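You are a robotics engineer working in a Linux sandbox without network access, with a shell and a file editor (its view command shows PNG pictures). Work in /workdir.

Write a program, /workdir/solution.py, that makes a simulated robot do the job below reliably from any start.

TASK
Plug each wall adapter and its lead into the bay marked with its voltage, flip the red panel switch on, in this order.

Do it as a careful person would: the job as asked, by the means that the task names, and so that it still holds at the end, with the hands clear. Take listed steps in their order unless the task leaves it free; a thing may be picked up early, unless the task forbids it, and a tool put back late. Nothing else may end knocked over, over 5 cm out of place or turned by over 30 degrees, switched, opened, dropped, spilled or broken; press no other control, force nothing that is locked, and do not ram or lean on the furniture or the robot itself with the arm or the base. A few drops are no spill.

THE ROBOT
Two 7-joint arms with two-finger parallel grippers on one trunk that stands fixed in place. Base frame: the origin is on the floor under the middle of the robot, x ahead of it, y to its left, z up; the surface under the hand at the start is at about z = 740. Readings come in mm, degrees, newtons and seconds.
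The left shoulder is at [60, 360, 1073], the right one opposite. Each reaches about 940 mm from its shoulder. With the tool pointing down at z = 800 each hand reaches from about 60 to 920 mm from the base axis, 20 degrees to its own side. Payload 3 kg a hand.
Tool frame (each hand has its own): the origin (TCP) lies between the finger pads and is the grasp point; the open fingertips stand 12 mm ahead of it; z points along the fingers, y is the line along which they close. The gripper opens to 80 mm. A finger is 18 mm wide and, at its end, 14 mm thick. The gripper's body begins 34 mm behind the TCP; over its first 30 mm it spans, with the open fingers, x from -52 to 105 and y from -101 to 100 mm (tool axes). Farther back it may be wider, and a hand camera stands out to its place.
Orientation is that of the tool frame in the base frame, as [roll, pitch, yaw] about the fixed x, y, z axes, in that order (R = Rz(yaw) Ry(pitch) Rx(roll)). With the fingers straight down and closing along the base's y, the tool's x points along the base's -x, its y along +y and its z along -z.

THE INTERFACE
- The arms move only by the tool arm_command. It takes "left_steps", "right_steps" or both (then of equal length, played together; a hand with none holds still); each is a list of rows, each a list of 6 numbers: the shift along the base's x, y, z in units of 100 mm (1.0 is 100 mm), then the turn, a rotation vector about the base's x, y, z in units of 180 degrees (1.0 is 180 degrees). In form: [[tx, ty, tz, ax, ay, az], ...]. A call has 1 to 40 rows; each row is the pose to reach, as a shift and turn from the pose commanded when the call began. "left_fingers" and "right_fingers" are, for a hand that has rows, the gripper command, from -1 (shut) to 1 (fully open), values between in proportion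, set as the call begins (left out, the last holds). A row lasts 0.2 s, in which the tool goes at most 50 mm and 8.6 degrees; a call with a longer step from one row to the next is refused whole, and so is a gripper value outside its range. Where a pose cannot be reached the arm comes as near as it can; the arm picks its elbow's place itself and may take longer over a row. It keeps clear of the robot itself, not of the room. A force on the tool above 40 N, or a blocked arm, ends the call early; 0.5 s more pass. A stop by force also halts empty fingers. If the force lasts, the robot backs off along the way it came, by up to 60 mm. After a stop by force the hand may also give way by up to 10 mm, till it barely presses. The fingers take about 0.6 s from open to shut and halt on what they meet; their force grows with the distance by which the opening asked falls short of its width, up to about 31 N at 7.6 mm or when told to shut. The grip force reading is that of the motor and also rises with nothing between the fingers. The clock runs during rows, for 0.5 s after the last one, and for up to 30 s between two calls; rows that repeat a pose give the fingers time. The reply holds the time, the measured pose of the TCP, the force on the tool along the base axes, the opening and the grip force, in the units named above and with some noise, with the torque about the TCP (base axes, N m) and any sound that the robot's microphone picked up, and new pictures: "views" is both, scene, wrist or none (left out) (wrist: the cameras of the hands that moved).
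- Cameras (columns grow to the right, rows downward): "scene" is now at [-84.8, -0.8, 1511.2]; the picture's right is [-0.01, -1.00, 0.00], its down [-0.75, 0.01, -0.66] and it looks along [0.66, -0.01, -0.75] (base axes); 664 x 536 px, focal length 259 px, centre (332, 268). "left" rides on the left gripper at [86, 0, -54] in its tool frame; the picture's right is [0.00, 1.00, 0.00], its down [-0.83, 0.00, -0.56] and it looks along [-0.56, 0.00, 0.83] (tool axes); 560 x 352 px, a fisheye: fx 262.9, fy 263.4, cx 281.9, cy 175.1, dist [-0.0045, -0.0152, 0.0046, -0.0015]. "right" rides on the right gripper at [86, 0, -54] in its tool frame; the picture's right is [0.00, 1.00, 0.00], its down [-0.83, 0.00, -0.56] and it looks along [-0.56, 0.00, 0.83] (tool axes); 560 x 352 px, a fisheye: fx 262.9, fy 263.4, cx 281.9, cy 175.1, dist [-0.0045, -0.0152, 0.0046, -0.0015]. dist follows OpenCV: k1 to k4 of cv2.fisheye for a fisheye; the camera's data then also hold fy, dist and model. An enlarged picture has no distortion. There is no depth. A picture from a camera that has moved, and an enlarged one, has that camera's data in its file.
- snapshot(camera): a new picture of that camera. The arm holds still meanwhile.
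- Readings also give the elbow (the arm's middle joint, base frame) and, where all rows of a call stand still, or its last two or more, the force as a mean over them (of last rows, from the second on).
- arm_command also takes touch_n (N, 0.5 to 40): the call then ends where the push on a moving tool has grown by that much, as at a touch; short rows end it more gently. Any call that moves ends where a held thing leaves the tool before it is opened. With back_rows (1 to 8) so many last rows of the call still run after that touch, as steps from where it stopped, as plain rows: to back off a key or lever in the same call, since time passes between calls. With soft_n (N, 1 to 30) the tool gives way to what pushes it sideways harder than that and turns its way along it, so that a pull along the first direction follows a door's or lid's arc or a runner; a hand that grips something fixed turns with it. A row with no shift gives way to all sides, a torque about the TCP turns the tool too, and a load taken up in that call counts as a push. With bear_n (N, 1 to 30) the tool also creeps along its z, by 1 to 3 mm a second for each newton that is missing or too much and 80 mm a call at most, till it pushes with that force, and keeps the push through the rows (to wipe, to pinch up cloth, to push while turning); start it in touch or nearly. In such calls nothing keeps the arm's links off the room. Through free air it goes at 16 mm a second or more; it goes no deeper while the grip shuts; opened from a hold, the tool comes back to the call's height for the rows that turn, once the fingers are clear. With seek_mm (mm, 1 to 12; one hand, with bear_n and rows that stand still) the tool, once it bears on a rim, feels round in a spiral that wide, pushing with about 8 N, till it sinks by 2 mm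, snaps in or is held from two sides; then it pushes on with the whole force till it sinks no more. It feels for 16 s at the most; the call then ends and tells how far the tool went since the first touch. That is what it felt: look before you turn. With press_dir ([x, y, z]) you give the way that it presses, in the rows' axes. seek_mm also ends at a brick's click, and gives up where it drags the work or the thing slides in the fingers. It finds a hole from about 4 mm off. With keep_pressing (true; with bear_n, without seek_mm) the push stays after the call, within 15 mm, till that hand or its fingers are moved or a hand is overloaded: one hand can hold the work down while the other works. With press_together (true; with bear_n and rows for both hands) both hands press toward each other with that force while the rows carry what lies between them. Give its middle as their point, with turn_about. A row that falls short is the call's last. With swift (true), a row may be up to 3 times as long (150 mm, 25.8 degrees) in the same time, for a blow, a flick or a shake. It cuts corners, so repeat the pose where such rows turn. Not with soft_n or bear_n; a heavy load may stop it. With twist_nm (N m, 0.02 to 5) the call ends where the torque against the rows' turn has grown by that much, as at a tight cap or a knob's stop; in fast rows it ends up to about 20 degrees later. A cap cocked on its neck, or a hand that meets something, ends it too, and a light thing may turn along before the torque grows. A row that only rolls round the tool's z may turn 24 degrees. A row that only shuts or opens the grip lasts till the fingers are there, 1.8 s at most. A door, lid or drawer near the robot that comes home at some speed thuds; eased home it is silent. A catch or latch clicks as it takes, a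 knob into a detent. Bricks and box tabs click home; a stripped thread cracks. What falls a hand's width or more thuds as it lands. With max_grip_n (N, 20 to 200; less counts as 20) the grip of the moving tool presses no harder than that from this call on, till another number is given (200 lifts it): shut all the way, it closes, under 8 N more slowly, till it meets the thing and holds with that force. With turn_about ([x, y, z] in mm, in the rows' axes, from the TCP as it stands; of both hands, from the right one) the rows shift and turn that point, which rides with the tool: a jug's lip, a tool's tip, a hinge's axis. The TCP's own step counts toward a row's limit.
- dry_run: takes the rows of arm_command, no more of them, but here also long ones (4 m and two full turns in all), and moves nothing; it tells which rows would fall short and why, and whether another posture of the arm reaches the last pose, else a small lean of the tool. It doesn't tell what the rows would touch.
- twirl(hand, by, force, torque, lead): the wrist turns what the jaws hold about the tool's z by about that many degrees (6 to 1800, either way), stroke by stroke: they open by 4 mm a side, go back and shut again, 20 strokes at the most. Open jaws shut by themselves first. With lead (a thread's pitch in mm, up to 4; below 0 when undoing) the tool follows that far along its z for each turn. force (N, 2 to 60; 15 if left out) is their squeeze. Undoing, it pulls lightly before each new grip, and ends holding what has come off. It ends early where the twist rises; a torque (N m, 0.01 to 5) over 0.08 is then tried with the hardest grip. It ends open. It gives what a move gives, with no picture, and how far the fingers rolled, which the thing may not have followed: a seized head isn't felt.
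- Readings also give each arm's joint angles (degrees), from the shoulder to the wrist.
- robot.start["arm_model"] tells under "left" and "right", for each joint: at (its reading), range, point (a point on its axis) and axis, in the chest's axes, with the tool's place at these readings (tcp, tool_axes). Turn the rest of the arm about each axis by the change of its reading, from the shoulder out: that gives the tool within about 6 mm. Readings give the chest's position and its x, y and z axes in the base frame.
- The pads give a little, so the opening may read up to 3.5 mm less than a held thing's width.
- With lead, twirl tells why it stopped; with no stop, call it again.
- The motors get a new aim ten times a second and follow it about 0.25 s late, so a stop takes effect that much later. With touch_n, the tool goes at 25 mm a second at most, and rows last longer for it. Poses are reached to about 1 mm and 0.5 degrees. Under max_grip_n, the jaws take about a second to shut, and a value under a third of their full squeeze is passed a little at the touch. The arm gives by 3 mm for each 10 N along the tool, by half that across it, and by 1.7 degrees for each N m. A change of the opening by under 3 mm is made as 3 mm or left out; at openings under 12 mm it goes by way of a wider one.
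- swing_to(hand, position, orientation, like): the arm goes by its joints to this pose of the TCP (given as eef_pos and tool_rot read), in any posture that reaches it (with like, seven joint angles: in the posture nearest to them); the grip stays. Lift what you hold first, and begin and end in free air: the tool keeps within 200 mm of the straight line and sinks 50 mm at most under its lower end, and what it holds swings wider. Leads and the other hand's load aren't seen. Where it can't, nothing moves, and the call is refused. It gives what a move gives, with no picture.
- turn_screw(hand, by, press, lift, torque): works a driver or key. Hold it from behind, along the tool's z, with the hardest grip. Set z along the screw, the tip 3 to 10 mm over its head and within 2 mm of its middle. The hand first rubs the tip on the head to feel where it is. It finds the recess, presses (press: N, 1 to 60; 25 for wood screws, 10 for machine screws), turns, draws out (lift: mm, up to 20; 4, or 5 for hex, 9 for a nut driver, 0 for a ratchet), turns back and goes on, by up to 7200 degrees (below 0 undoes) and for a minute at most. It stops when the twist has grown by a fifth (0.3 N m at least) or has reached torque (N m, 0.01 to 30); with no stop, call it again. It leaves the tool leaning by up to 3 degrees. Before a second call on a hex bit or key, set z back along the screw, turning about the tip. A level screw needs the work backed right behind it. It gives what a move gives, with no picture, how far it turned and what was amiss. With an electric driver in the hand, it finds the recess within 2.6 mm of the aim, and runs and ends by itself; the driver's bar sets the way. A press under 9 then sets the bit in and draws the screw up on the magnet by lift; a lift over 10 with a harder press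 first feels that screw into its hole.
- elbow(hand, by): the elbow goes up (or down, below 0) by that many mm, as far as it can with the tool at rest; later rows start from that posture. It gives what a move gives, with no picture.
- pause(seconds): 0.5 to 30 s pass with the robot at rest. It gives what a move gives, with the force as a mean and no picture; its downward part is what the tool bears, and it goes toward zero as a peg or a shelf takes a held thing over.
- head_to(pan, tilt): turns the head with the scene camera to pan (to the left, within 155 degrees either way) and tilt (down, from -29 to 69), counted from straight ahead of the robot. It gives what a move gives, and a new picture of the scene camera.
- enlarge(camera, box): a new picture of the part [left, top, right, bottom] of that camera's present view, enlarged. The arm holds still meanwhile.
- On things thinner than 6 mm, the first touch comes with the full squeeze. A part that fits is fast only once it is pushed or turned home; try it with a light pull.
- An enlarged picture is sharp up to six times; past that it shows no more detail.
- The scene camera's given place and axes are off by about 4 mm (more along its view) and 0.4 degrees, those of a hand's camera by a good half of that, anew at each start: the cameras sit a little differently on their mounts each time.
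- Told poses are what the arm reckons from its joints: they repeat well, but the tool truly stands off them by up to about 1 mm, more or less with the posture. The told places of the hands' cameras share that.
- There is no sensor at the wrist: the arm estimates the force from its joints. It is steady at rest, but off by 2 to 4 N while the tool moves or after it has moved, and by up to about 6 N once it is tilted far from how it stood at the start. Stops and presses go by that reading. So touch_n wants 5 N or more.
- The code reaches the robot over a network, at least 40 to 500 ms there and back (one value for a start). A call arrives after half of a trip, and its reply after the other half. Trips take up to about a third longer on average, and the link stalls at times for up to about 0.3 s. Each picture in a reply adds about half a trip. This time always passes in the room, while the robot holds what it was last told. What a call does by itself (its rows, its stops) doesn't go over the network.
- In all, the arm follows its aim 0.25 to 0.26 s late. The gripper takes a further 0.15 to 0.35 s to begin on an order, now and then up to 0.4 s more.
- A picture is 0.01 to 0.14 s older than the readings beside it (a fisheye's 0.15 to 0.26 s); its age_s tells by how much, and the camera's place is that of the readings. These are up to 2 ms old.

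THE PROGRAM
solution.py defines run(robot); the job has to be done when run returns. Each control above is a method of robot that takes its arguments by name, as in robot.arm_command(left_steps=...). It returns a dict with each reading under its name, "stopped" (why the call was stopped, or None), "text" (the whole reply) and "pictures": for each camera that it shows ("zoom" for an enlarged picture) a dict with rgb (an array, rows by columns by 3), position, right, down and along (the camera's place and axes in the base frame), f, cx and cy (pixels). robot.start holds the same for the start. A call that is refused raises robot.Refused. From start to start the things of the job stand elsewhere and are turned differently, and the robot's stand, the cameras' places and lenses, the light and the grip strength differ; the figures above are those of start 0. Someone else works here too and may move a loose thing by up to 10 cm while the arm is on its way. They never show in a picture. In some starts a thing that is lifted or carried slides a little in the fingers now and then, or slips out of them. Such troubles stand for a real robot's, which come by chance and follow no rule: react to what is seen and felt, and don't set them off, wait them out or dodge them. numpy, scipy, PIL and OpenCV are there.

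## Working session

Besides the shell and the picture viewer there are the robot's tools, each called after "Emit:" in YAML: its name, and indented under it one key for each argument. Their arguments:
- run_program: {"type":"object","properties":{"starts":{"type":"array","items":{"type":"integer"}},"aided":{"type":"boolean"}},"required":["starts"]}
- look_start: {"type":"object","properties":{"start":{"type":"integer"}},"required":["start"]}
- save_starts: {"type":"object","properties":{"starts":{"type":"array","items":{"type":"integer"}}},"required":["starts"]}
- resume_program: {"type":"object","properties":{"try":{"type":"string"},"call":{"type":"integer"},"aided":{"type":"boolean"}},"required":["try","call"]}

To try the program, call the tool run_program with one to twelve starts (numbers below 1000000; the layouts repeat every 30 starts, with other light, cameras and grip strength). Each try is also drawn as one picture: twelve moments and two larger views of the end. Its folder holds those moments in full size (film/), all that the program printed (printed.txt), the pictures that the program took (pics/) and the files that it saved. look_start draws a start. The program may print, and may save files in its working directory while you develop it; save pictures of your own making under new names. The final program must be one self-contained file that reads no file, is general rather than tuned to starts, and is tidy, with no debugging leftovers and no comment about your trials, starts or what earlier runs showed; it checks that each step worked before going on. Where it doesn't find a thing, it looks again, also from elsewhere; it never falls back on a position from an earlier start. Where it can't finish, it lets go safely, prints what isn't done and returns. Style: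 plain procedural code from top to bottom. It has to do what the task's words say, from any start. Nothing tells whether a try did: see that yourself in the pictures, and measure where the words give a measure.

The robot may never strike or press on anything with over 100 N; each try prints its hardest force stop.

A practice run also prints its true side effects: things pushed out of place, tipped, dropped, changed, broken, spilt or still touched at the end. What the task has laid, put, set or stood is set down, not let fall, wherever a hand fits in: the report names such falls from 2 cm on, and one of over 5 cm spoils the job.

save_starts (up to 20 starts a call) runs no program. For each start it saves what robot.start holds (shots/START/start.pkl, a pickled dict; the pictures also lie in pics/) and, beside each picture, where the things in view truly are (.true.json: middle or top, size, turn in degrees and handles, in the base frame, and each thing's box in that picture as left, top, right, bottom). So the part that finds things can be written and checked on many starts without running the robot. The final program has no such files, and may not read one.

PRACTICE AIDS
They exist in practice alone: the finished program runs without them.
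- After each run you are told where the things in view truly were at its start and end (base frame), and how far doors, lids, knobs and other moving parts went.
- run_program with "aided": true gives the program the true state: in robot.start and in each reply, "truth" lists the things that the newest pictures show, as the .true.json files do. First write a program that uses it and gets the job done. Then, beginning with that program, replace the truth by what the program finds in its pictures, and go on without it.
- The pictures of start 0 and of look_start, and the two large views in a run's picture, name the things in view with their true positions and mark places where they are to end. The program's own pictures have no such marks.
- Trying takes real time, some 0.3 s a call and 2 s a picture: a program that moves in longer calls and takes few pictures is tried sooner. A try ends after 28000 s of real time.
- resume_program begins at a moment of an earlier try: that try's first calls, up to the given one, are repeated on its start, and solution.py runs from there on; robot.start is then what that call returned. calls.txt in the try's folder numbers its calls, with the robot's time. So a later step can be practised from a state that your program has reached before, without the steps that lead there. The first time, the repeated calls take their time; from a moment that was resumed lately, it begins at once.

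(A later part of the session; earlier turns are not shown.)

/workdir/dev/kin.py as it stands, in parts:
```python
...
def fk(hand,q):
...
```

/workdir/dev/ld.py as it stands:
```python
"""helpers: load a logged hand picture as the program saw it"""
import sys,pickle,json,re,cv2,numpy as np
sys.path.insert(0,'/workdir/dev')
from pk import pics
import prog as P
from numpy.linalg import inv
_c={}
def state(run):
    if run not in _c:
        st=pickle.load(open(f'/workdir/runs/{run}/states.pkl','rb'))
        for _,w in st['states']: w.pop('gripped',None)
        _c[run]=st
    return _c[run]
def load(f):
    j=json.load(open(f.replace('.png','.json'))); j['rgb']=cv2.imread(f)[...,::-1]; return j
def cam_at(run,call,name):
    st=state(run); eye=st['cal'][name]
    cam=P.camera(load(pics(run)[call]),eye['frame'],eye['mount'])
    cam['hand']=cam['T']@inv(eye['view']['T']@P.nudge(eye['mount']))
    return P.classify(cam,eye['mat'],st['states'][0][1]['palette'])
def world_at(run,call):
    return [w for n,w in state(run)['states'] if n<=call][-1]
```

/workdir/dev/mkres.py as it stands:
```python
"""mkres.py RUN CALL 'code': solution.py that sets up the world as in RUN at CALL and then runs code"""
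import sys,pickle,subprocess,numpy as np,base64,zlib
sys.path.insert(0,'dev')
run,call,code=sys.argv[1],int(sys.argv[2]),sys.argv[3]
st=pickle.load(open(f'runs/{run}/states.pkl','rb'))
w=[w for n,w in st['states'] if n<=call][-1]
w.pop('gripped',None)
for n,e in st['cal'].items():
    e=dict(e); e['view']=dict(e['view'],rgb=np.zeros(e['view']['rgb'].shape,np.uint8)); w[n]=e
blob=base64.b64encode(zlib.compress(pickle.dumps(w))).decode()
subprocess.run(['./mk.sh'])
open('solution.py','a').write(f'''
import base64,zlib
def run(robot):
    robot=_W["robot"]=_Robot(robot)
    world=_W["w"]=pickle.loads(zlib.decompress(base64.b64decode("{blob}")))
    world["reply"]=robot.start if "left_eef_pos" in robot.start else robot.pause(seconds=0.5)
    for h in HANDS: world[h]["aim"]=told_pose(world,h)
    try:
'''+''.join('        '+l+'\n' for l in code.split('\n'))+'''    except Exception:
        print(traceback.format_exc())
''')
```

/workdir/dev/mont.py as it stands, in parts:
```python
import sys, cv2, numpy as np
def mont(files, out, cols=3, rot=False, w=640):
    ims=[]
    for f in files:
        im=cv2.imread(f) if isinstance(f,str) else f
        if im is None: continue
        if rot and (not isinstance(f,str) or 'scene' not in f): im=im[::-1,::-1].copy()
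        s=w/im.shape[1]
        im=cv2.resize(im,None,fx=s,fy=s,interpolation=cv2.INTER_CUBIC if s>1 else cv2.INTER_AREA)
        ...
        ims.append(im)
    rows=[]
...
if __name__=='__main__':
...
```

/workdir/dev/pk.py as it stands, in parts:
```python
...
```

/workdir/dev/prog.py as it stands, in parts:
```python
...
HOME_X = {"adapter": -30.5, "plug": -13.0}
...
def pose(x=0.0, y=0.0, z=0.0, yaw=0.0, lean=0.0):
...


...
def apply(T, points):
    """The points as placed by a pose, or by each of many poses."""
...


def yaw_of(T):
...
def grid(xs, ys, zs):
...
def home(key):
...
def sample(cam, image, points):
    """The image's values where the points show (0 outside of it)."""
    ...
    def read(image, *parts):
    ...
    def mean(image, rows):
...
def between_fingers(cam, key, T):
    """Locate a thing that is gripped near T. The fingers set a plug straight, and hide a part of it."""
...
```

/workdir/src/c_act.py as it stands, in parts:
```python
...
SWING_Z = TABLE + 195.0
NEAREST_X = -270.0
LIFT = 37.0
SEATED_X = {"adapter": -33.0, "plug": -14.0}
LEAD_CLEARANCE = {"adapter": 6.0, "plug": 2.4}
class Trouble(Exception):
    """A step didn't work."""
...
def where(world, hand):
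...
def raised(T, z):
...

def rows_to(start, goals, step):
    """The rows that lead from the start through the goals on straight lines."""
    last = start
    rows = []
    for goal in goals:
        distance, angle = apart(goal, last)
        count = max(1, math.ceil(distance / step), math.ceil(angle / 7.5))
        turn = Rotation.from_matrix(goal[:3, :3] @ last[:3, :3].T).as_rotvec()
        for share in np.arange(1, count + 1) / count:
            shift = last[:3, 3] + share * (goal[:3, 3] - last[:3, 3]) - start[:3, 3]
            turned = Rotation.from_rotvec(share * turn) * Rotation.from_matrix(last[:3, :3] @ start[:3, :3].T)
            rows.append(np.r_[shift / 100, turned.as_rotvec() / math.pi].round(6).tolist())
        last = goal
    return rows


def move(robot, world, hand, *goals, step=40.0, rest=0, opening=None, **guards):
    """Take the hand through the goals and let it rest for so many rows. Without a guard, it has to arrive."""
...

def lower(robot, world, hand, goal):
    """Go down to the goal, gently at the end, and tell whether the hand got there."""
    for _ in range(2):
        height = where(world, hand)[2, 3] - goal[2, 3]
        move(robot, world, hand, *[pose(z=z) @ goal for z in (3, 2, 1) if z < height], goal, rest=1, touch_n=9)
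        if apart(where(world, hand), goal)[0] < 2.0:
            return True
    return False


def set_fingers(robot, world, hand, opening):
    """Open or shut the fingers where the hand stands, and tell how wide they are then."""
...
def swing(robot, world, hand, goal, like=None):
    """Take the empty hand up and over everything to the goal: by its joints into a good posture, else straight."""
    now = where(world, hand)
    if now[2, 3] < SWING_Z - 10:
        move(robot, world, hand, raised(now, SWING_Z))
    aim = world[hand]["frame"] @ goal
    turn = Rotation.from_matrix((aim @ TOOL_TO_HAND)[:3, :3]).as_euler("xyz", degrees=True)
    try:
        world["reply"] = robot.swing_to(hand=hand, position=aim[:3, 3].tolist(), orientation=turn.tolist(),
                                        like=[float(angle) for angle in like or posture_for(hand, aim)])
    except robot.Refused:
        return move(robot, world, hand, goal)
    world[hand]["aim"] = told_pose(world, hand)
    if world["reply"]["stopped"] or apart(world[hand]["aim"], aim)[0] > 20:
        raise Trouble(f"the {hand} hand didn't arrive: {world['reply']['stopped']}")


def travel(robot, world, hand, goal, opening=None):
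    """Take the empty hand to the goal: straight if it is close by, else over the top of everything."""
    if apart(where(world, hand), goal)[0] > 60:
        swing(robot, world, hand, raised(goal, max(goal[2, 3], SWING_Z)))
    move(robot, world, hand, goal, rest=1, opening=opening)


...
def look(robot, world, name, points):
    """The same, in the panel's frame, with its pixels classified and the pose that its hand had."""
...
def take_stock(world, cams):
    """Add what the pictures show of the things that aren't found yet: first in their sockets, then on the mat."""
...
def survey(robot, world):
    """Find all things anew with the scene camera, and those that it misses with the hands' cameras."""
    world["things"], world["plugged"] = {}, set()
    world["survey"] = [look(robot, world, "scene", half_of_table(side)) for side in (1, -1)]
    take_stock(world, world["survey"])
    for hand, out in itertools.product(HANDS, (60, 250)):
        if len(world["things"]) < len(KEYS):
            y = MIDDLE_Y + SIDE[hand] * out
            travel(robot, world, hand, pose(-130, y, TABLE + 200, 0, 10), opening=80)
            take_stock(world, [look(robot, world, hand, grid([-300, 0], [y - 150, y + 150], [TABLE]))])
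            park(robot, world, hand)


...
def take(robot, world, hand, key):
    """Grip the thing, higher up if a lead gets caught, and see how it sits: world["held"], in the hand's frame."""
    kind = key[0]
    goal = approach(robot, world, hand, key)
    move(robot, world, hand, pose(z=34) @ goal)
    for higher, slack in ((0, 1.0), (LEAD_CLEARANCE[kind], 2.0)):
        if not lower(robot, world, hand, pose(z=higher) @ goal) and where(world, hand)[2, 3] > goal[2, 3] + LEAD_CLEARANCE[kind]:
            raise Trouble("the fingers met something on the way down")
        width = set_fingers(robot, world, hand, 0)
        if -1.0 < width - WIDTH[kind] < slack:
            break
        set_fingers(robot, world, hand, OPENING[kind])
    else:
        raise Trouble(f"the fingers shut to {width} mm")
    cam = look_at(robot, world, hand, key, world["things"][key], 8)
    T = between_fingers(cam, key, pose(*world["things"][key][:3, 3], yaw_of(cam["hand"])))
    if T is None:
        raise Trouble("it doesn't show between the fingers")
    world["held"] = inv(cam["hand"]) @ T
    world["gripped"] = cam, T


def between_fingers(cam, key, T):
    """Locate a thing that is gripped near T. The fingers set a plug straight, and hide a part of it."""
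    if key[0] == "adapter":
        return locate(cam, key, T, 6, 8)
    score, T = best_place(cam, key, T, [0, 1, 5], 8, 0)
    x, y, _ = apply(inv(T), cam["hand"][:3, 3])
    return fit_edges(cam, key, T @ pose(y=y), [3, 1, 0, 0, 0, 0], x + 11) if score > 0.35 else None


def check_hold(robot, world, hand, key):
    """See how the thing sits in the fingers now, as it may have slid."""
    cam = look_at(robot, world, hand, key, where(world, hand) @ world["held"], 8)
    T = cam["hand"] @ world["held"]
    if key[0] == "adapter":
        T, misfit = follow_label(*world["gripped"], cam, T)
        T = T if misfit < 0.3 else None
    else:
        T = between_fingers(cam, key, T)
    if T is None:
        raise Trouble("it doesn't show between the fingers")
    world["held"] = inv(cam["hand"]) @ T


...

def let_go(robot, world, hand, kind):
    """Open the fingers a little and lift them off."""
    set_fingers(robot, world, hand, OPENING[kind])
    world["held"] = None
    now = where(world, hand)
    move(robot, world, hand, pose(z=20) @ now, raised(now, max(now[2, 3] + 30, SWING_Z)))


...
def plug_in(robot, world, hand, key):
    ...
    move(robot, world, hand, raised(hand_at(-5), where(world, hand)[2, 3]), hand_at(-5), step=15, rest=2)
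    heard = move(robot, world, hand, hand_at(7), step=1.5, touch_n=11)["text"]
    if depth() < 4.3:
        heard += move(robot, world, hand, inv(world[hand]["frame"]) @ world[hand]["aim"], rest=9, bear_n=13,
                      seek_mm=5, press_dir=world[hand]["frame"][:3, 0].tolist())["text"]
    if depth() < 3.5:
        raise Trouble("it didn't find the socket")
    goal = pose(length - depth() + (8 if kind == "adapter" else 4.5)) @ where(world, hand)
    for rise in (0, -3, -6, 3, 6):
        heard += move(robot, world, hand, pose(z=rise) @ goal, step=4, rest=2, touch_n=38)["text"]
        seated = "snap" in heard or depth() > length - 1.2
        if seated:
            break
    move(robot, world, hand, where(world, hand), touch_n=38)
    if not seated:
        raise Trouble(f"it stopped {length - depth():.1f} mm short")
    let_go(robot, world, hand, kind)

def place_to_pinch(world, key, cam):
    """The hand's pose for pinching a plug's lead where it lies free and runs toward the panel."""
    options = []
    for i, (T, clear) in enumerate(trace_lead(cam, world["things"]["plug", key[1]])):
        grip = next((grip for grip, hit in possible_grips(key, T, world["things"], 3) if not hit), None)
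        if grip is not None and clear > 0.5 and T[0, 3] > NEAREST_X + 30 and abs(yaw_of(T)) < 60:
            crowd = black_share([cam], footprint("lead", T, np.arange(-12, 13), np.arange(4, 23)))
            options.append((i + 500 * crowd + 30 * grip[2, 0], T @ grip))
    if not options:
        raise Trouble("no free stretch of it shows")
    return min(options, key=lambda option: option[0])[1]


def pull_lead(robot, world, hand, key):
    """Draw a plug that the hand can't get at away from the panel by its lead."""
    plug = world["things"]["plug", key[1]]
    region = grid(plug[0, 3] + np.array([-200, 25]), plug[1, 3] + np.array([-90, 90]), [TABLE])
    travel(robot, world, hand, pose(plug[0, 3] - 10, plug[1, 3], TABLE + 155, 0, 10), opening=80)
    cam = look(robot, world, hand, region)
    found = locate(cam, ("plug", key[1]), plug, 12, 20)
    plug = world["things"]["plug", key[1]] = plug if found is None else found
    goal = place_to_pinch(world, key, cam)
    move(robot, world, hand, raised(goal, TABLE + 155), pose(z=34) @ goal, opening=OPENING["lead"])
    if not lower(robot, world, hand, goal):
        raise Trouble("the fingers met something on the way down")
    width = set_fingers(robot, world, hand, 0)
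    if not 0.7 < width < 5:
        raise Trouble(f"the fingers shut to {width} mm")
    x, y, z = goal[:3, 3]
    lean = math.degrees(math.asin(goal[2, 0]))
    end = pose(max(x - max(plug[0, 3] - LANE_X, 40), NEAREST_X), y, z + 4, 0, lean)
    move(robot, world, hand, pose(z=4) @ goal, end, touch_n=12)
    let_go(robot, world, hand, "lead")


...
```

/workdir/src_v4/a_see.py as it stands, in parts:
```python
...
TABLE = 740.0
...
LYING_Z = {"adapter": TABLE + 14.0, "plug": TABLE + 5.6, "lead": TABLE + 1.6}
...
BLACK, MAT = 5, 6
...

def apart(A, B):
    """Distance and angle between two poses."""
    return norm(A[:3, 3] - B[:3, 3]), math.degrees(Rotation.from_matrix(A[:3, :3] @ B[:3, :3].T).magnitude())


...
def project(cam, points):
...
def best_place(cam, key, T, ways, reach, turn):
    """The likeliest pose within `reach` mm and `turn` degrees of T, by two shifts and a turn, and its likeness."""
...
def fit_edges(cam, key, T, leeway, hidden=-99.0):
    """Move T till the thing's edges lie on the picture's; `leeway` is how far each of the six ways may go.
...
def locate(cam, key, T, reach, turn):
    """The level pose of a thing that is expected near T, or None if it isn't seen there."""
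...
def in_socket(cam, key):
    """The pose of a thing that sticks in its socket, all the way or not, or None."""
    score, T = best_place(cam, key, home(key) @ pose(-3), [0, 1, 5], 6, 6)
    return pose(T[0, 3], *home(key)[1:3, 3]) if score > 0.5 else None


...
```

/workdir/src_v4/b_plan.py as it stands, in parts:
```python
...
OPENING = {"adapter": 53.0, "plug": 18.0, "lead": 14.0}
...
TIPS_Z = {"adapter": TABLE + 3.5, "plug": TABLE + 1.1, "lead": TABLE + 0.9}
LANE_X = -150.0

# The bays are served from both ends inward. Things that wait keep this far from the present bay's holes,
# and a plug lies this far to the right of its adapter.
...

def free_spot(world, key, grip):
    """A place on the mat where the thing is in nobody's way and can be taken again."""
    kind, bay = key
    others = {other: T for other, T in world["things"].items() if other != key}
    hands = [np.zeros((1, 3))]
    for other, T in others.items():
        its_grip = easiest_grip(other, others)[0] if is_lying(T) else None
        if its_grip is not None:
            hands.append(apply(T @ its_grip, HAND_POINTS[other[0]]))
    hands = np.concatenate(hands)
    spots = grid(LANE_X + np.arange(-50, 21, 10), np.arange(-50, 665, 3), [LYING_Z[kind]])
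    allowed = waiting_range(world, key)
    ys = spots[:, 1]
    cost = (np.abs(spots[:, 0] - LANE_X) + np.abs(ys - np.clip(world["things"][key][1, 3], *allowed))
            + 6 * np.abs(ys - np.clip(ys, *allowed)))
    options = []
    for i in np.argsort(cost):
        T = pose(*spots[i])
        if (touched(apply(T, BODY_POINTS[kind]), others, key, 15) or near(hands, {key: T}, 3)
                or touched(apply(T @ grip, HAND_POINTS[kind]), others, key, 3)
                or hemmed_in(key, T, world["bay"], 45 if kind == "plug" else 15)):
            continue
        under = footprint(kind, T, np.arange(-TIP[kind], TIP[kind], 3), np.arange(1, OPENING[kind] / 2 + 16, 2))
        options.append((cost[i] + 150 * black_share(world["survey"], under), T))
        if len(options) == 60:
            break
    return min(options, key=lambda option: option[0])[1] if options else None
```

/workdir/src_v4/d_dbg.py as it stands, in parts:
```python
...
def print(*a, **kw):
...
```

View /workdir/dev/m.png

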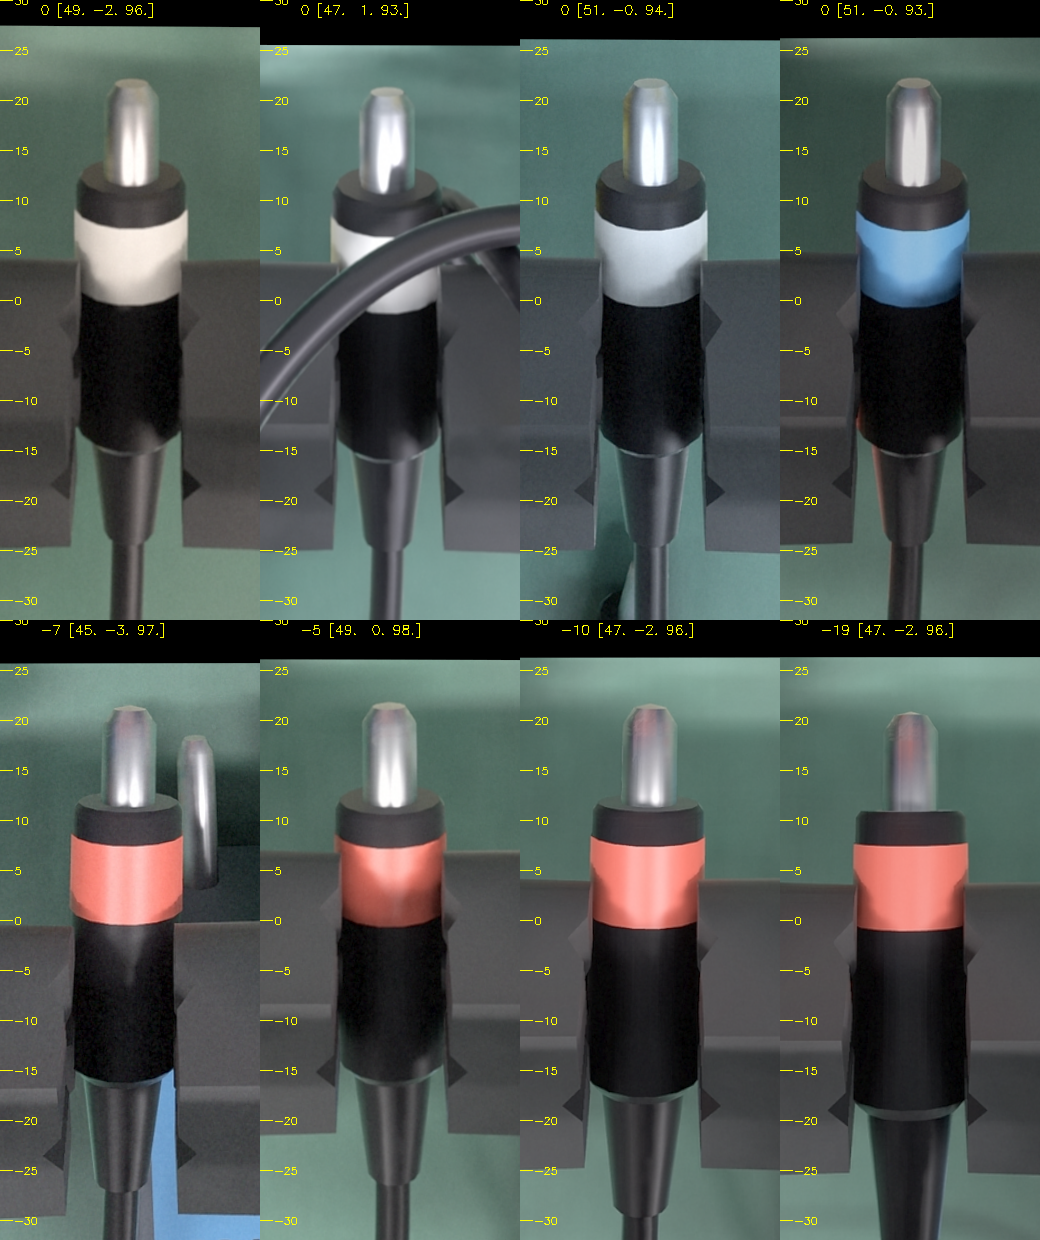

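```bash
cd /workdir && python3 - <<'E'
p='src/c_act.py'; s=open(p).read()
old=s[s.index('    for rise in (0, -3, -6, 3, 6):'):s.index('def place_to_pinch')]
new='''    mouth = home(key) @ pose(-HOME_X[kind])
    for lean in (0, 6, 12, 18, -5) if kind == "plug" else (0, 3, -3):
        if "snap" not in heard:
            heard += move(robot, world, hand, mouth @ pose(lean=lean) @ inv(mouth) @ goal, step=4, rest=2, touch_n=38)["text"]
    move(robot, world, hand, where(world, hand), touch_n=38)
    if "snap" not in heard:
        raise Trouble("it didn't snap home")
    let_go(robot, world, hand, kind)


'''
s=s.replace(old,new)
open(p,'w').write(s)
E
python3 dev/mkres.py 012_start70 112 'world["held"]=inv(pose(-5.7,0.0,10.7,0.2,24.8))
key=("plug",0)
world["survey"] = [look(robot, world, "scene", half_of_table(side)) for side in (1, -1)]
plug_in(robot,world,"right",key)
park(robot,world,"right")
survey(robot,world)'
```

```text
(no output)
```

Emit:
resume_program:
  try: "012_start70"
  call: 112

```text
start 70: the program ran to its end; ended at 190 s after 12 calls; force stops 0; side effects: nineteen volt lead b is still touched; picture: runs/015_start70/film.png
truly, at the start (base frame, mm): five volt lead middle [504.0, 124.0, 743.0]; five volt wall adapter middle [614.0, 170.0, 754.0], turned -83.0 degrees; five volt barrel plug middle [639.0, 117.0, 745.0], turned -83.0 degrees; nine volt lead middle [411.0, 268.0, 743.0]; nine volt wall adapter middle [528.0, 288.0, 754.0], turned -96.0 degrees; nine volt barrel plug middle [540.0, 230.0, 745.0], turned -96.0 degrees; twelve volt lead middle [463.0, -2.0, 743.0]; twelve volt wall adapter middle [569.0, 53.0, 754.0], turned -78.0 degrees; twelve volt barrel plug middle [597.0, 2.0, 745.0], turned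 -78.0 degrees; fifteen volt lead middle [478.0, -251.0, 743.0]; fifteen volt wall adapter middle [592.0, -218.0, 754.0], turned -89.0 degrees; fifteen volt barrel plug middle [610.0, -274.0, 745.0], turned -89.0 degrees; nineteen volt lead middle [509.0, -193.0, 744.0]; nineteen volt wall adapter middle [579.0, -97.0, 754.0], turned -52.0 degrees; nineteen volt barrel plug middle [628.0, -132.0, 745.0], turned -52.0 degrees; red panel switch middle [674.0, -287.0, 792.0], turned to -25.0 degrees (shut -25.0, open 25.0)
truly, at the end (base frame, mm): five volt lead middle [504.0, 124.0, 743.0]; five volt wall adapter middle [614.0, 170.0, 754.0], turned -83.0 degrees; five volt barrel plug middle [639.0, 117.0, 745.0], turned -83.0 degrees; nine volt lead middle [411.0, 268.0, 743.0]; nine volt wall adapter middle [528.0, 288.0, 754.0], turned -96.0 degrees; nine volt barrel plug middle [540.0, 230.0, 745.0], turned -96.0 degrees; twelve volt lead middle [463.0, -2.0, 743.0]; twelve volt wall adapter middle [569.0, 53.0, 754.0], turned -78.0 degrees; twelve volt barrel plug middle [597.0, 2.0, 745.0], turned -78.0 degrees; fifteen volt lead middle [455.0, -255.0, 744.0]; fifteen volt wall adapter middle [545.0, -284.0, 754.0], turned -96.0 degrees; fifteen volt barrel plug middle [544.0, -337.0, 746.0], turned -95.0 degrees; nineteen volt lead middle [557.0, -215.0, 768.0]; nineteen volt wall adapter middle [664.0, -174.0, 780.0], turned -90.0 degrees; nineteen volt barrel plug middle [676.0, -226.0, 789.0], turned -75.0 degrees; tape measure middle [595.0, -475.0, 773.0], turned -20.0 degrees
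truly, parts that move: red panel switch turns from -25 (shut) to 25 (open) degrees: -25 at the start, -25 to -25 on the way, -25 at the end
Traceback (most recent call last):
  File "solution.py", line 1258, in run
    plug_in(robot,world,"right",key)
    ~~~~~~~^^^^^^^^^^^^^^^^^^^^^^^^^
  File "solution.py", line 1012, in plug_in
    raise Trouble("it didn't snap home")
<run_path>.Trouble: it didn't snap home
```

```bash
cd /workdir && python3 dev/lg.py 015_start70 | cut -c1-260; cat runs/015_start70/printed.txt
```

```text
3 t177 arm r (-78.6 61.1 794.0 y0.2 l24.9 r0.1) F [-0.7 1.6 1.0] w 10.3 off [-0.4 0.1 1. ] 0.1
4 enlarge
HOLD P19 (-73.4 61.0 783.4 y0.0 l-0.0 r-0.0) grip (-5.7 -0.1 10.7 y0.2 l24.8 r0.0)
5 t180 arm r (-33.4 60.2 791.0 y0.3 l24.7 r0.1) F [-1.5 2.2 -0.3] w 10.3 off [-0.3 -0.7 0.3] 0.2
6 t182 arm r (-23.4 61.4 791.7 y0.4 l24.6 r0.1) F [-7.8 1.7 -0.5] w 10.3 {touch_n: 11} off [-2.3 0.5 1. ] 0.3
7 t184 arm r (-21.0 61.7 793.8 y0.2 l23.9 r0.0) F [-24.9 -4.1 3.4] w 10.3 {touch_n: 38} off [-6.9 0.3 2.1] 0.7
8 t185 arm r (-21.7 61.7 792.2 y0.3 l29.9 r-0.1) F [-22.9 -2.2 3.6] w 10.3 {touch_n: 38} off [-6.4 0.3 2. ] 0.7
9 t186 arm r (-22.5 61.7 789.8 y0.6 l36.2 r-0.1) F [-19.1 -3.3 2.4] w 10.3 {touch_n: 38} off [-6.3 0.3 1.3] 0.4
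10 t187 arm r (-21.5 61.6 787.2 y0.2 l41.9 r0.1) F [-15.6 -1.7 0.0] w 10.3 {touch_n: 38} off [-4.5 0.2 0.4] 0.7
11 t189 arm r (-18.2 61.4 795.3 y0.7 l19.3 r-0.1) F [-19.9 -2.6 5.4] w 10.3 {touch_n: 38} off [-5.2 -0. 2.4] 0.4
12 t190 arm r (-19.9 61.2 796.2 y0.7 l19.1 r-0.1) F [-9.5 -1.8 2.7] w 10.3 {touch_n: 38} off [-1.7 -0.2 0.9] 0.2
!! Traceback (most recent call last):
File "solution.py" line 1258 in run
plug_in(robot,world,"right",key)
~~~~~~~^^^^^^^^^^^^^^^^^^^^^^^^^
File "solution.py" line 1012 in plug_in
raise Trouble("it didnt snap home")
<run_path>.Trouble: it didnt snap home


Traceback (most recent call last):
  File "solution.py", line 1258, in run
    plug_in(robot,world,"right",key)
    ~~~~~~~^^^^^^^^^^^^^^^^^^^^^^^^^
  File "solution.py", line 1012, in plug_in
    raise Trouble("it didn't snap home")
<run_path>.Trouble: it didn't snap home
```

```bash
cd /workdir && cat > dev/t26.py <<'E'
"""cache rectified strips of held plugs"""
from ld import *
rows=[r for r in pickle.load(open('/workdir/dev/rows23.pkl','rb')) if r[-1] and (r[4]=='HOLD' or abs(r[7]-90)>2)]
out=[]
for r in rows:
    run,call,name,bay,what,v,tr,tilt,_=r
    cam=cam_at(run,call,name); key=('plug',bay)
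    T=P.between_fingers(cam,key,P.pose(*v[:3],P.yaw_of(cam['hand'])))
    if T is None: print('none',r[:5]); continue
    small=dict(cam,rgb=cam['rgb'].astype(np.uint8),classes=(cam['classes'][[P.BLACK,P.MAT]]*255).astype(np.uint8),level=cam['level'].astype(np.float16))
    out.append((r,T,small))
print(len(out),out[0][2]['rgb'].shape)
pickle.dump(out,open('/tmp/held.pkl','wb'))
E
time python3 dev/t26.py; ls -la /tmp/held.pkl
```

```text
none ('010_start36', 270, 'left', 4, 'HOLD')
none ('010_start8', 88, 'right', 0, 'TAKEN')
102 (560, 560, 3)
-rw-r--r-- 1 agent agent 224011346 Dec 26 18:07 /tmp/held.pkl
real	0m30.988s
user	0m30.443s
sys	0m0.638s
```

```bash
cd /workdir && cat > dev/t27.py <<'E'
from ld import *
D=pickle.load(open('/tmp/held.pkl','rb'))
def width(x): return np.interp(x,[-24.5,-23.5,-14.5,-13],[1.6,2.2,3.2,5.15])
def est(cam,T,mode,piv):
    pts=P.grid(np.arange(-30,-9,0.5),np.arange(-4,4.1,0.4),[0])
    inside=np.clip((width(pts[:,0])-np.abs(pts[:,1]))/0.5+0.5,0,1)
    leans=np.arange(-22,11)
    poses=np.array([T@P.pose(*piv)@P.pose(lean=l)@inv(P.pose(*piv)) for l in leans])
    im={'black':cam['classes'][0]/255.,'mat':1-cam['classes'][1]/255.,'level':np.clip(-cam['level'].astype(np.float32),0,1)}[mode].astype(np.float32)
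    v=P.sample(cam,im,P.apply(poses,pts))
    a=v-v.mean(1,keepdims=True); b=inside-inside.mean()
    c=a@b/np.sqrt((a*a).sum(1)*(b@b)+1e-6)
    return leans[c.argmax()],c.max(),c[22]
for mode in ('black','mat','level'):
  for piv in ([6,0,5],):
    R=np.array([[r[7]-90,*est(cam,T,mode,piv),r[4]=='HOLD'] for r,T,cam in D])
    lv=R[np.abs(R[:,0])<=1]
    print(mode,piv,'level: err',(lv[:,1]-lv[:,0]).mean().round(2),(lv[:,1]-lv[:,0]).std().round(2),np.percentile(lv[:,1],[0,5,50,95,100]),'corr',np.percentile(lv[:,2],[0,5,50]).round(2))
    print('  HOLD',[(int(a),int(b),round(float(c),2)) for a,b,c,d,h in R if abs(a)>1 and h])
    print('  TAKE',[(int(a),int(b),round(float(c),2)) for a,b,c,d,h in R if abs(a)>1 and not h])
    print('  bad',[(D[i][0][:2],R[i].round(2).tolist()) for i in range(len(R)) if abs(R[i,0])<=1 and abs(R[i,1]-np.median(lv[:,1]))>2.5])
E
python3 dev/t27.py
```

```text
black [6, 0, 5] level: err -0.19 1.27 [-3. -2.  0.  2.  6.] corr [0.57 0.78 0.93]
  HOLD [(4, 3, 0.97), (-6, 2, 0.62), (-4, -3, 0.73), (-5, -5, 0.92), (-4, -5, 0.95), (-7, -11, 0.75), (2, 2, 0.96), (2, 2, 0.95), (-5, -4, 0.78), (2, 3, 0.95), (-2, -3, 0.93), (-10, -10, 0.72), (-19, -17, 0.89)]
  TAKE [(-6, 4, 0.62), (-3, -10, 0.52), (-12, 1, 0.66), (-4, -12, 0.72), (-6, -2, 0.68), (-5, -7, 0.94), (-7, -6, 0.79), (-11, -16, 0.65), (-5, -5, 0.78)]
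  bad [(('010_start37', 49), [0.0, 3.0, 0.73, 0.71, 1.0]), (('010_start39', 63), [0.0, -3.0, 0.85, 0.85, 1.0]), (('010_start8', 134), [0.0, 6.0, 0.57, 0.51, 1.0]), (('010_start8', 348), [0.0, -3.0, 0.9, 0.88, 1.0])]
mat [6, 0, 5] level: err 0.25 1.78 [-3.   -1.05  0.    4.    8.  ] corr [0.49 0.61 0.92]
  HOLD [(4, 2, 0.91), (-6, 3, 0.62), (-4, -3, 0.69), (-5, -5, 0.9), (-4, -5, 0.94), (-7, -11, 0.47), (2, 1, 0.93), (2, 1, 0.91), (-5, -3, 0.75), (2, 3, 0.86), (-2, -3, 0.91), (-10, -8, 0.71), (-19, -17, 0.88)]
  TAKE [(-6, 1, 0.59), (-3, -7, 0.55), (-12, -1, 0.59), (-4, -4, 0.78), (-6, 1, 0.8), (-5, -5, 0.92), (-7, -4, 0.74), (-11, -12, 0.63), (-5, -4, 0.71)]
  bad [(('009_start13', 104), [0.0, 7.0, 0.56, 0.47, 1.0]), (('010_start13', 99), [0.0, 4.0, 0.57, 0.55, 1.0]), (('010_start37', 49), [0.0, 4.0, 0.56, 0.55, 1.0]), (('010_start41', 99), [0.0, 6.0, 0.49, 0.47, 1.0]), (('010_start8', 134), [0.0, 8.0, 0.61, 0.49, 1.0]), (('011_start42', 91), [0.0, -3.0, 0.89, 0.85, 1.0])]
level [6, 0, 5] level: err -0.81 1.76 [-7. -4. -1.  2.  7.] corr [0.29 0.52 0.73]
  HOLD [(4, 3, 0.61), (-6, -5, 0.45), (-4, -3, 0.65), (-5, -5, 0.77), (-4, -5, 0.77), (-7, -16, 0.58), (2, 2, 0.57), (2, 1, 0.73), (-5, -1, 0.7), (2, 3, 0.75), (-2, -3, 0.81), (-10, -22, 0.58), (-19, -17, 0.86)]
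  TAKE [(-6, -4, 0.62), (-3, -22, 0.23), (-12, 0, 0.57), (-4, -4, 0.65), (-6, 10, 0.59), (-5, -5, 0.69), (-7, -14, 0.64), (-11, -16, 0.48), (-5, -1, 0.68)]
  bad [(('010_start15', 129), [1.0, -4.0, 0.61, 0.59, 1.0]), (('010_start16', 65), [0.0, -4.0, 0.6, 0.57, 1.0]), (('010_start36', 233), [1.0, 2.0, 0.53, 0.52, 1.0]), (('010_start4', 264), [1.0, 2.0, 0.74, 0.72, 1.0]), (('010_start40', 49), [0.0, 2.0, 0.72, 0.7, 1.0]), (('010_start41', 215), [0.0, 2.0, 0.48, 0.47, 1.0]), (('010_start8', 134), [0.0, 7.0, 0.29, 0.24, 1.0]), (('010_start8', 348), [0.0, -4.0, 0.67, 0.66, 1.0]), (('011_start40', 203), [0.0, -5.0, 0.76, 0.73, 1.0]), (('011_start42', 91), [0.0, -7.0, 0.67, 0.63, 1.0])]
```

```bash
cd /workdir && python3 dev/lg.py 012_start32 -q | tail -12 | cut -c1-220; python3 - <<'E'
import sys; sys.path.insert(0,'dev')
from kin import *
print(AM['left']['range'])
q=np.array(AM['left']['at']);T,p=fk('left',q);print(p.round(0),T[:3,3], apply(inv(T),p).round(0))
for q4 in (150,155,160):
    q[3]=q4;T,p=fk('left',q);print(q4,norm(p[5]-p[1]))
E
```

```text
187 enlarge
TAKEN P9 (-118.0 546.5 745.6 y-22.1 l-0.0 r0.0) grip (-4.6 0.0 10.0 y0.0 l24.5 r-0.0) was (-118.0 546.3 745.6 y-22.0 l-0.0 r0.0)
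SPOT (-170.0 610.0 745.6 y0.0 l-0.0 r0.0)
188 t356 arm l (-174.6 609.3 792.7 y0.1 l24.4 r-0.2) F [0.8 -3.6 1.1] w 9.8 q [-104 62 68 160 -128 45 -107] off [-0. -0.7 0. ] 0.2
189 t358 arm l (-174.4 608.7 755.8 y0.1 l24.0 r-0.3) F [0.3 -1.6 -0.1] w 9.8 q [-99 65 61 157 -135 46 -105] {touch_n: 9} off [ 0.2 -0.6 -0.6] 0.4
190 t360 arm l (-174.4 608.6 755.9 y0.1 l24.0 r-0.3) F [0.3 -1.5 0.2] w 17.9 q [-99 65 61 157 -135 46 -105] {f}
191 t363 arm l (-174.2 608.0 888.7 y0.1 l23.8 r-0.5) F [-0.3 -2.7 -1.2] w 17.9 q [-132 1 125 148 -164 -9 -22] off [ 0.2 -0.6 -46.3] 0.3
!! plug for bay 4: the left hand ended 46 mm and 0 degrees off: None
192 t364 arm l (-174.0 608.0 888.4 y-0.1 l23.8 r-0.4) F [-0.5 -3.0 -1.0] w 17.9 q [-132 1 125 148 -164 -9 -22] {f}
193 t367 arm l (-173.9 607.2 888.8 y-0.2 l23.7 r-0.8) F [1.2 -2.1 0.3] w 17.9 q [-127 1 118 148 -158 -9 -30] off [ 0.1 -0.8 -46.2] 0.5
!! Stopped: the left hand ended 46 mm and 0 degrees off: None

[[-164.0, 164.0], [-99.0, 99.0], [-164.0, 164.0], [6.0, 174.0], [-164.0, 164.0], [-33.0, 179.0], [-209.0, 119.0]]
[[  60.  360. 1073.]
 [  60.  360. 1073.]
 [  48.  362. 1389.]
 [ 129.  348. 1392.]
 [ 494.  289. 1260.]
 [ 494.  289. 1260.]
 [ 581.  275. 1152.]] [ 580.8  275.  1052.5] [[521. -85.  21.]
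 [521. -85.  21.]
 [533. -86. 337.]
 [452. -73. 340.]
 [ 87. -14. 207.]
 [ 87. -14. 207.]
 [  0.   0. 100.]]
150 346.87854231511756
155 319.6229086998182
160 291.8922054814214
```

```bash
cd /workdir && python3 dev/lg.py 012_start70 44 64 | cut -c1-200; python3 dev/sv.py R 012_start70 46 64 82 104 010_start2 155 010_start41 245 011_start40 65 010_start8 82
```

```text
44 t70 arm r (-161.2 6.9 795.6 y-0.0 l29.3 r-0.1) F [-0.1 1.1 -0.8] w 41.8 off [-0.7 -0. 0.3] 0.4
45 t72 arm r (-161.0 7.1 758.9 y0.1 l29.3 r-0.1) F [-0.7 1.4 -0.4] w 41.8 {touch_n: 9} off [ 0.2 0.2 -0.1] 0.1
46 t74 arm r (-161.0 7.1 758.9 y0.1 l29.3 r-0.1) F [-1.0 1.6 0.3] w 52.8 {f}
47 t75 arm r (-161.3 7.0 934.6 y-0.0 l29.2 r-0.1) F [-0.1 1.7 0.2] w 52.8 off [-0.3 -0.1 -0.4] 0.1
48 t77 swi r (-74.0 -112.2 1040.0 y0.2 l15.1 r0.0) F [-2.0 2.2 0.4] w 52.8
SV@50 A15(-151 6 0)
JOB (P19 (False,)) for 19
51 t82 swi r (-68.9 153.9 935.0 y37.0 l24.9 r-0.1) F [0.7 0.4 -0.5] w 52.8
52 t83 arm r (-68.1 153.4 817.7 y36.9 l25.0 r-0.0) F [-1.2 1.5 0.3] w 17.9 {f} off [ 0.4 -0.3 -0.1] 0.1
53 enlarge
54 t85 arm r (-71.1 150.6 790.3 y39.7 l25.1 r-0.1) F [0.0 0.3 0.4] w 17.9 off [0.7 0. 0.5] 0.2
55 t87 arm r (-71.5 150.6 756.1 y39.6 l25.0 r-0.1) F [0.7 1.2 0.1] w 17.9 {touch_n: 9} off [0.3 0. 0.3] 0.2
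56 t88 arm r (-71.5 150.5 756.1 y39.6 l25.0 r-0.1) F [0.5 0.9 -0.3] w 9.9 {f}
57 enlarge
TAKEN P19 (-65.4 155.3 745.6 y39.6 l-0.0 r0.0) grip (-8.6 -0.1 10.6 y0.0 l24.8 r-0.1) was (-65.6 155.7 745.6 y39.7 l-0.0 r0.0)
SPOT (-150.0 58.0 745.6 y0.0 l-0.0 r0.0)
58 t92 arm r (-158.1 57.7 793.4 y-0.1 l25.0 r-0.2) F [1.6 1.1 -2.3] w 9.9 off [ 0.5 -0.3 0.3] 0.3
59 t95 arm r (-158.1 57.8 757.5 y-0.1 l25.0 r-0.2) F [-0.4 1.1 -0.7] w 9.9 {touch_n: 9} off [0. 0.1 0.5] 0.0
60 t96 arm r (-158.0 57.6 757.0 y-0.1 l25.0 r-0.2) F [-0.4 1.1 -0.4] w 17.9 {f}
61 t98 arm r (-157.7 57.1 934.7 y-0.0 l24.9 r-0.2) F [-0.9 0.4 -1.5] w 17.9 off [ 0.3 -0.5 -0.3] 0.1
62 t100 swi r (-73.3 -112.9 1040.2 y0.3 l15.0 r-0.1) F [0.2 1.4 -1.6] w 17.9
SV@64 P19(-145 59 -35)
JOB (A19 (True,)) for 19
```

View /workdir/dev/m.png

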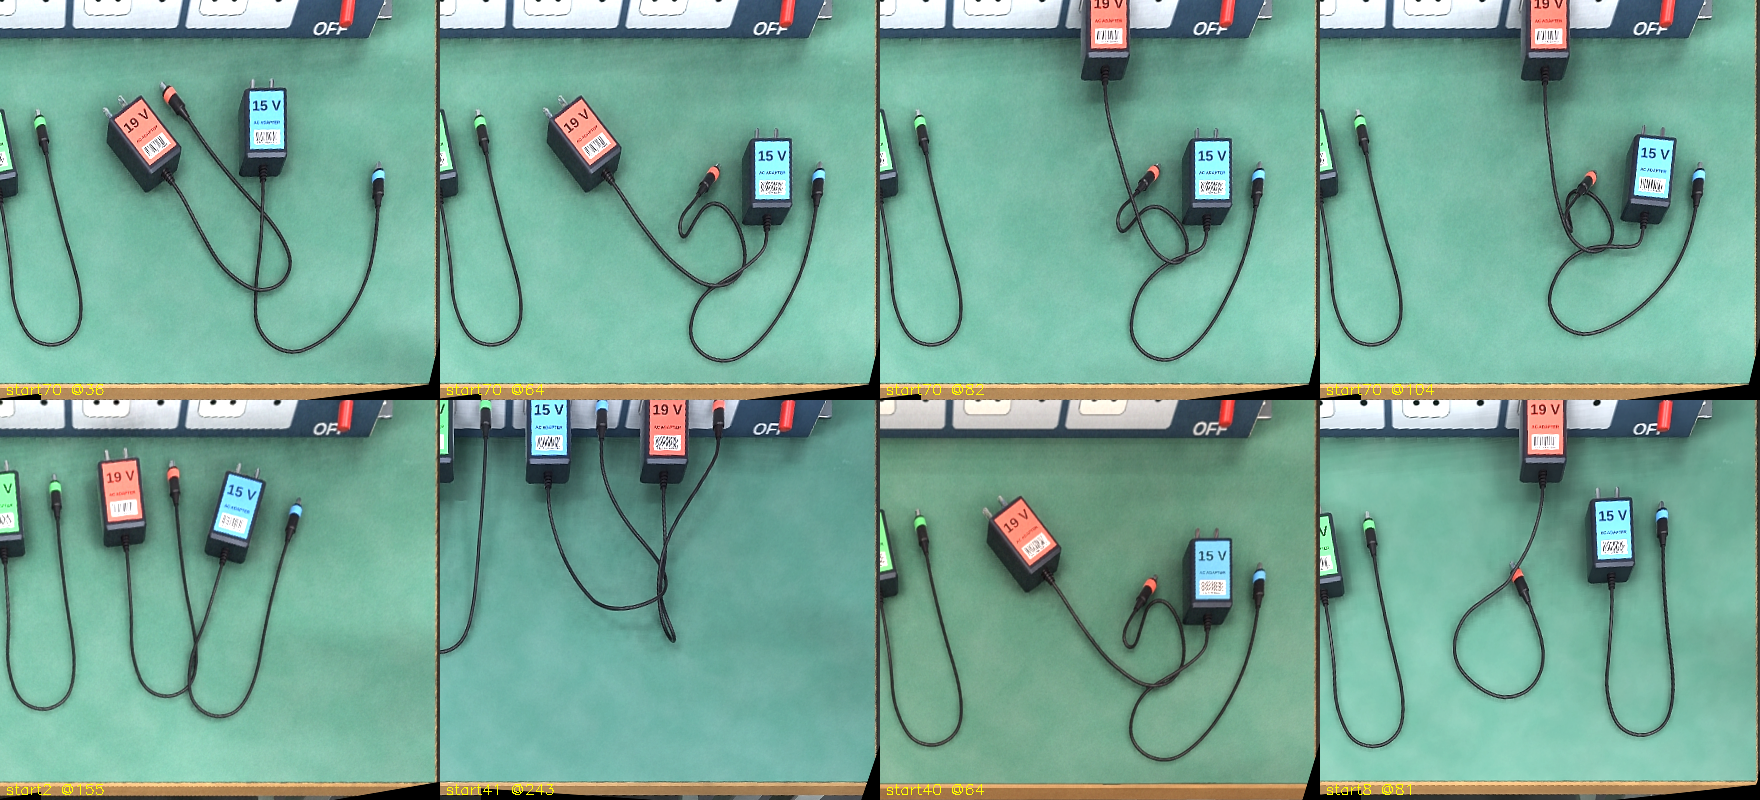

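```bash
cd /workdir && python3 - <<'E'
def sub(p,pairs):
    s=open(p).read()
    for a,b in pairs:
        assert s.count(a)==1,(p,a,s.count(a))
        s=s.replace(a,b)
    open(p,'w').write(s)

sub('src/a_see.py',[
('''    return pose(T[0, 3], *home(key)[1:3, 3]) if score > 0.5 else None
''','''    return pose(T[0, 3], *home(key)[1:3, 3]) if score > (0.5 if key[0] == "adapter" else 0.3) else None


def between_fingers(cam, key, T):
    """Locate a thing that is gripped near T. The fingers set a plug straight, and hide a part of it."""
    if key[0] == "adapter":
        return locate(cam, key, T, 6, 8)
    score, T = best_place(cam, key, T, [0, 1, 5], 8, 0)
    x, y, _ = apply(inv(T), cam["hand"][:3, 3])
    return fit_edges(cam, key, T @ pose(y=y), [3, 1, 0, 0, 0, 0], x + 11) if score > 0.35 else None


def tip_plug(cam, T):
    """A plug that lay on a lead sits tipped in the fingers: tip T about its shoulder till its tail fits the picture."""
    points = grid(np.arange(-30, -9, 0.5), np.arange(-4, 4.1, 0.4), [0])
    half_width = np.interp(points[:, 0], [-24.5, -23.5, -14.5, -13], [1.6, 2.2, 3.2, 5.15])
    inside = np.clip(half_width - np.abs(points[:, 1]), -0.25, 0.25)
    leans = lean_of(inv(T) @ cam["hand"]) - np.arange(19, 48)
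    poses = np.array([T @ pose(11, lean=lean) @ pose(-11) for lean in leans])
    score = np.corrcoef(inside, sample(cam, cam["classes"][BLACK], apply(poses, points)))[0, 1:]
    return poses[(score - 0.003 * np.abs(leans)).argmax()] if score.max() > 0.68 else T
'''),
('''def apart(A, B):''','''def lean_of(T):
    return math.degrees(math.asin(T[2, 0]))


def apart(A, B):'''),
])

sub('src/b_plan.py',[
('''LANE_X = -150.0
''','''LANE_X = -150.0
WAITING_X = {"adapter": -150.0, "plug": -120.0}
'''),
('''def free_spot(world, key, grip):''','''def nearest_x(world, grip):
    """How near to the robot a hand that leans like this can work before its elbow folds up."""
    return 340 + 200 * grip[2, 0] - world["scene"]["frame"][0, 3]


def free_spot(world, key, grip):'''),
('''    spots = grid(LANE_X + np.arange(-50, 21, 10), np.arange(-50, 665, 3), [LYING_Z[kind]])
''','''    xs = np.arange(WAITING_X[kind] + 20, max(-200, min(nearest_x(world, grip), WAITING_X[kind])) - 1, -10)
    spots = grid(xs, np.arange(-50, 665, 3), [LYING_Z[kind]])
'''),
('''np.abs(spots[:, 0] - LANE_X) +''','''np.abs(spots[:, 0] - WAITING_X[kind]) +'''),
])

s=open('src/c_act.py').read()
bf=s[s.index('def between_fingers'):s.index('def check_hold')]
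sub('src/c_act.py',[
(bf,''),
('''NEAREST_X = -270.0
''','''SWING_X = -110.0
'''),
('''def rows_to(start''','''def overhead(T):
    """The pose over T from which a hand swings clear of everything, and not too near its shoulder."""
    return pose(max(SWING_X - T[0, 3], 0), 0, max(SWING_Z - T[2, 3], 0)) @ T


def rows_to(start'''),
('''    """Go down to the goal, gently at the end, and tell whether the hand got there."""
    for _ in range(2):
        height = where(world, hand)[2, 3] - goal[2, 3]
        move(robot, world, hand, *[pose(z=z) @ goal for z in (3, 2, 1) if z < height], goal, rest=1, touch_n=9)
        if apart(where(world, hand), goal)[0] < 2.0:
            return True
    return False
''','''    """Go down to the goal, gently at the end, till the hand is there or has met something twice."""
    for _ in range(2):
        height = where(world, hand)[2, 3] - goal[2, 3]
        if abs(height) > 1.8:
            move(robot, world, hand, *[pose(z=z) @ goal for z in (3, 2, 1) if z < height], goal, rest=1, touch_n=9)
'''),
('''        move(robot, world, hand, raised(now, SWING_Z))
''','''        move(robot, world, hand, pose(z=20) @ now, raised(now, max(now[2, 3] + 30, TABLE + 85)), overhead(now))
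'''),
('''        swing(robot, world, hand, raised(goal, max(goal[2, 3], SWING_Z)))
''','''        swing(robot, world, hand, overhead(goal))
'''),
('''            take_stock(world, [look(robot, world, hand, grid([-300, 0], [y - 150, y + 150], [TABLE]))])
''','''            cam = look(robot, world, hand, grid([-300, 0], [y - 150, y + 150], [TABLE]))
            fingers_row = project(cam, apply(cam["hand"], [15, 0, -12]))[1]
            cam["classes"][:, max(int(fingers_row), 0):] = 0
            take_stock(world, [cam])
'''),
('''        if not lower(robot, world, hand, pose(z=higher) @ goal) and where(world, hand)[2, 3] > goal[2, 3] + LEAD_CLEARANCE[kind]:
''','''        lower(robot, world, hand, pose(z=higher) @ goal)
        if where(world, hand)[2, 3] > goal[2, 3] + max(LEAD_CLEARANCE[kind], higher + 2):
'''),
('''        T = between_fingers(cam, key, T)
    if T is None:''','''        T = between_fingers(cam, key, T)
        T = None if T is None else tip_plug(cam, T)
    if T is None:'''),
('''def let_go(robot, world, hand, kind):
    """Open the fingers a little and lift them off."""
    set_fingers(robot, world, hand, OPENING[kind])
    world["held"] = None
    now = where(world, hand)
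    move(robot, world, hand, pose(z=20) @ now, raised(now, max(now[2, 3] + 30, SWING_Z)))
''','''def let_go(robot, world, hand, kind):
    set_fingers(robot, world, hand, OPENING[kind])
    world["held"] = None
'''),
('''for lean in (0, 6, 12, 18, -5) if kind == "plug" else (0, 3, -3):''','''for lean in (0, 5, -4):'''),
('''T[0, 3] > NEAREST_X + 30 and''','''T[0, 3] > max(nearest_x(world, grip), -270) + 30 and'''),
('''    return min(options, key=lambda option: option[0])[1]


def pull_lead''','''    return sorted(options, key=lambda option: option[0])[3 * world["tries"][key] % len(options)][1]


def pull_lead'''),
('''    if not lower(robot, world, hand, goal):
        raise Trouble("the fingers met something on the way down")
    width''','''    lower(robot, world, hand, goal)
    width'''),
('''    lean = math.degrees(math.asin(goal[2, 0]))
    end = pose(max(x - max(plug[0, 3] - LANE_X, 40), NEAREST_X), y, z + 4, 0, lean)
''','''    end = pose(max(x - max(plug[0, 3] - LANE_X, 40), nearest_x(world, goal), -270), y, z + 4, 0, lean_of(goal))
'''),
])
E
grep -n "NEAREST_X" src/*.py; cat dev/t12.py | head -60
```

```text
import json,time
from prog import *
names=['nineteen','fifteen','twelve','nine','five']; N=['19','15','12','9','5']
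KN={'adapter':'wall adapter','plug':'barrel plug'}
import prog
prog.black_share=lambda w,p:0
for s in range(20):
    th={t['name']:t for t in json.load(open(f'/workdir/shots/{s}/pics/000_scene.true.json'))['things']}
    px,py,_=th['red panel switch']['pivot']
    w={'things':{},'plugged':set(),'tries':collections.Counter(),'bay':None,'survey':None}
    for k in KEYS:
        t=th[names[k[1]]+' volt '+KN[k[0]]]
        w['things'][k]=pose(t['centre'][0]-px,t['centre'][1]-py,LYING_Z[k[0]],t['yaw']+90)
    out=[];t0=time.time()
    for i in range(40):
        j=next_job(w)
        if j is None: break
        k,pi=j
        if pi: w['things'][k]=home(k); w['plugged'].add(k)
        elif k[0]=='lead': T=w['things']['plug',k[1]]; w['things']['plug',k[1]]=pose(min(-150,T[0,3]-40),T[1,3],T[2,3])
        else: w['things'][k]=free_spot(w,k,easiest_grip(k,w['things'])[0])
        w['tries'][k]+=1
        if pi: w['tries'].clear()
        out.append((k[0][0].upper() if pi else k[0][0])+N[k[1]]+('' if pi or k[0]=='lead' else '(%d,%d)'%tuple(w['things'][k][:2,3])))
    print(s,len(w['plugged']),len(out),' '.join(out),round(time.time()-t0,1))
```

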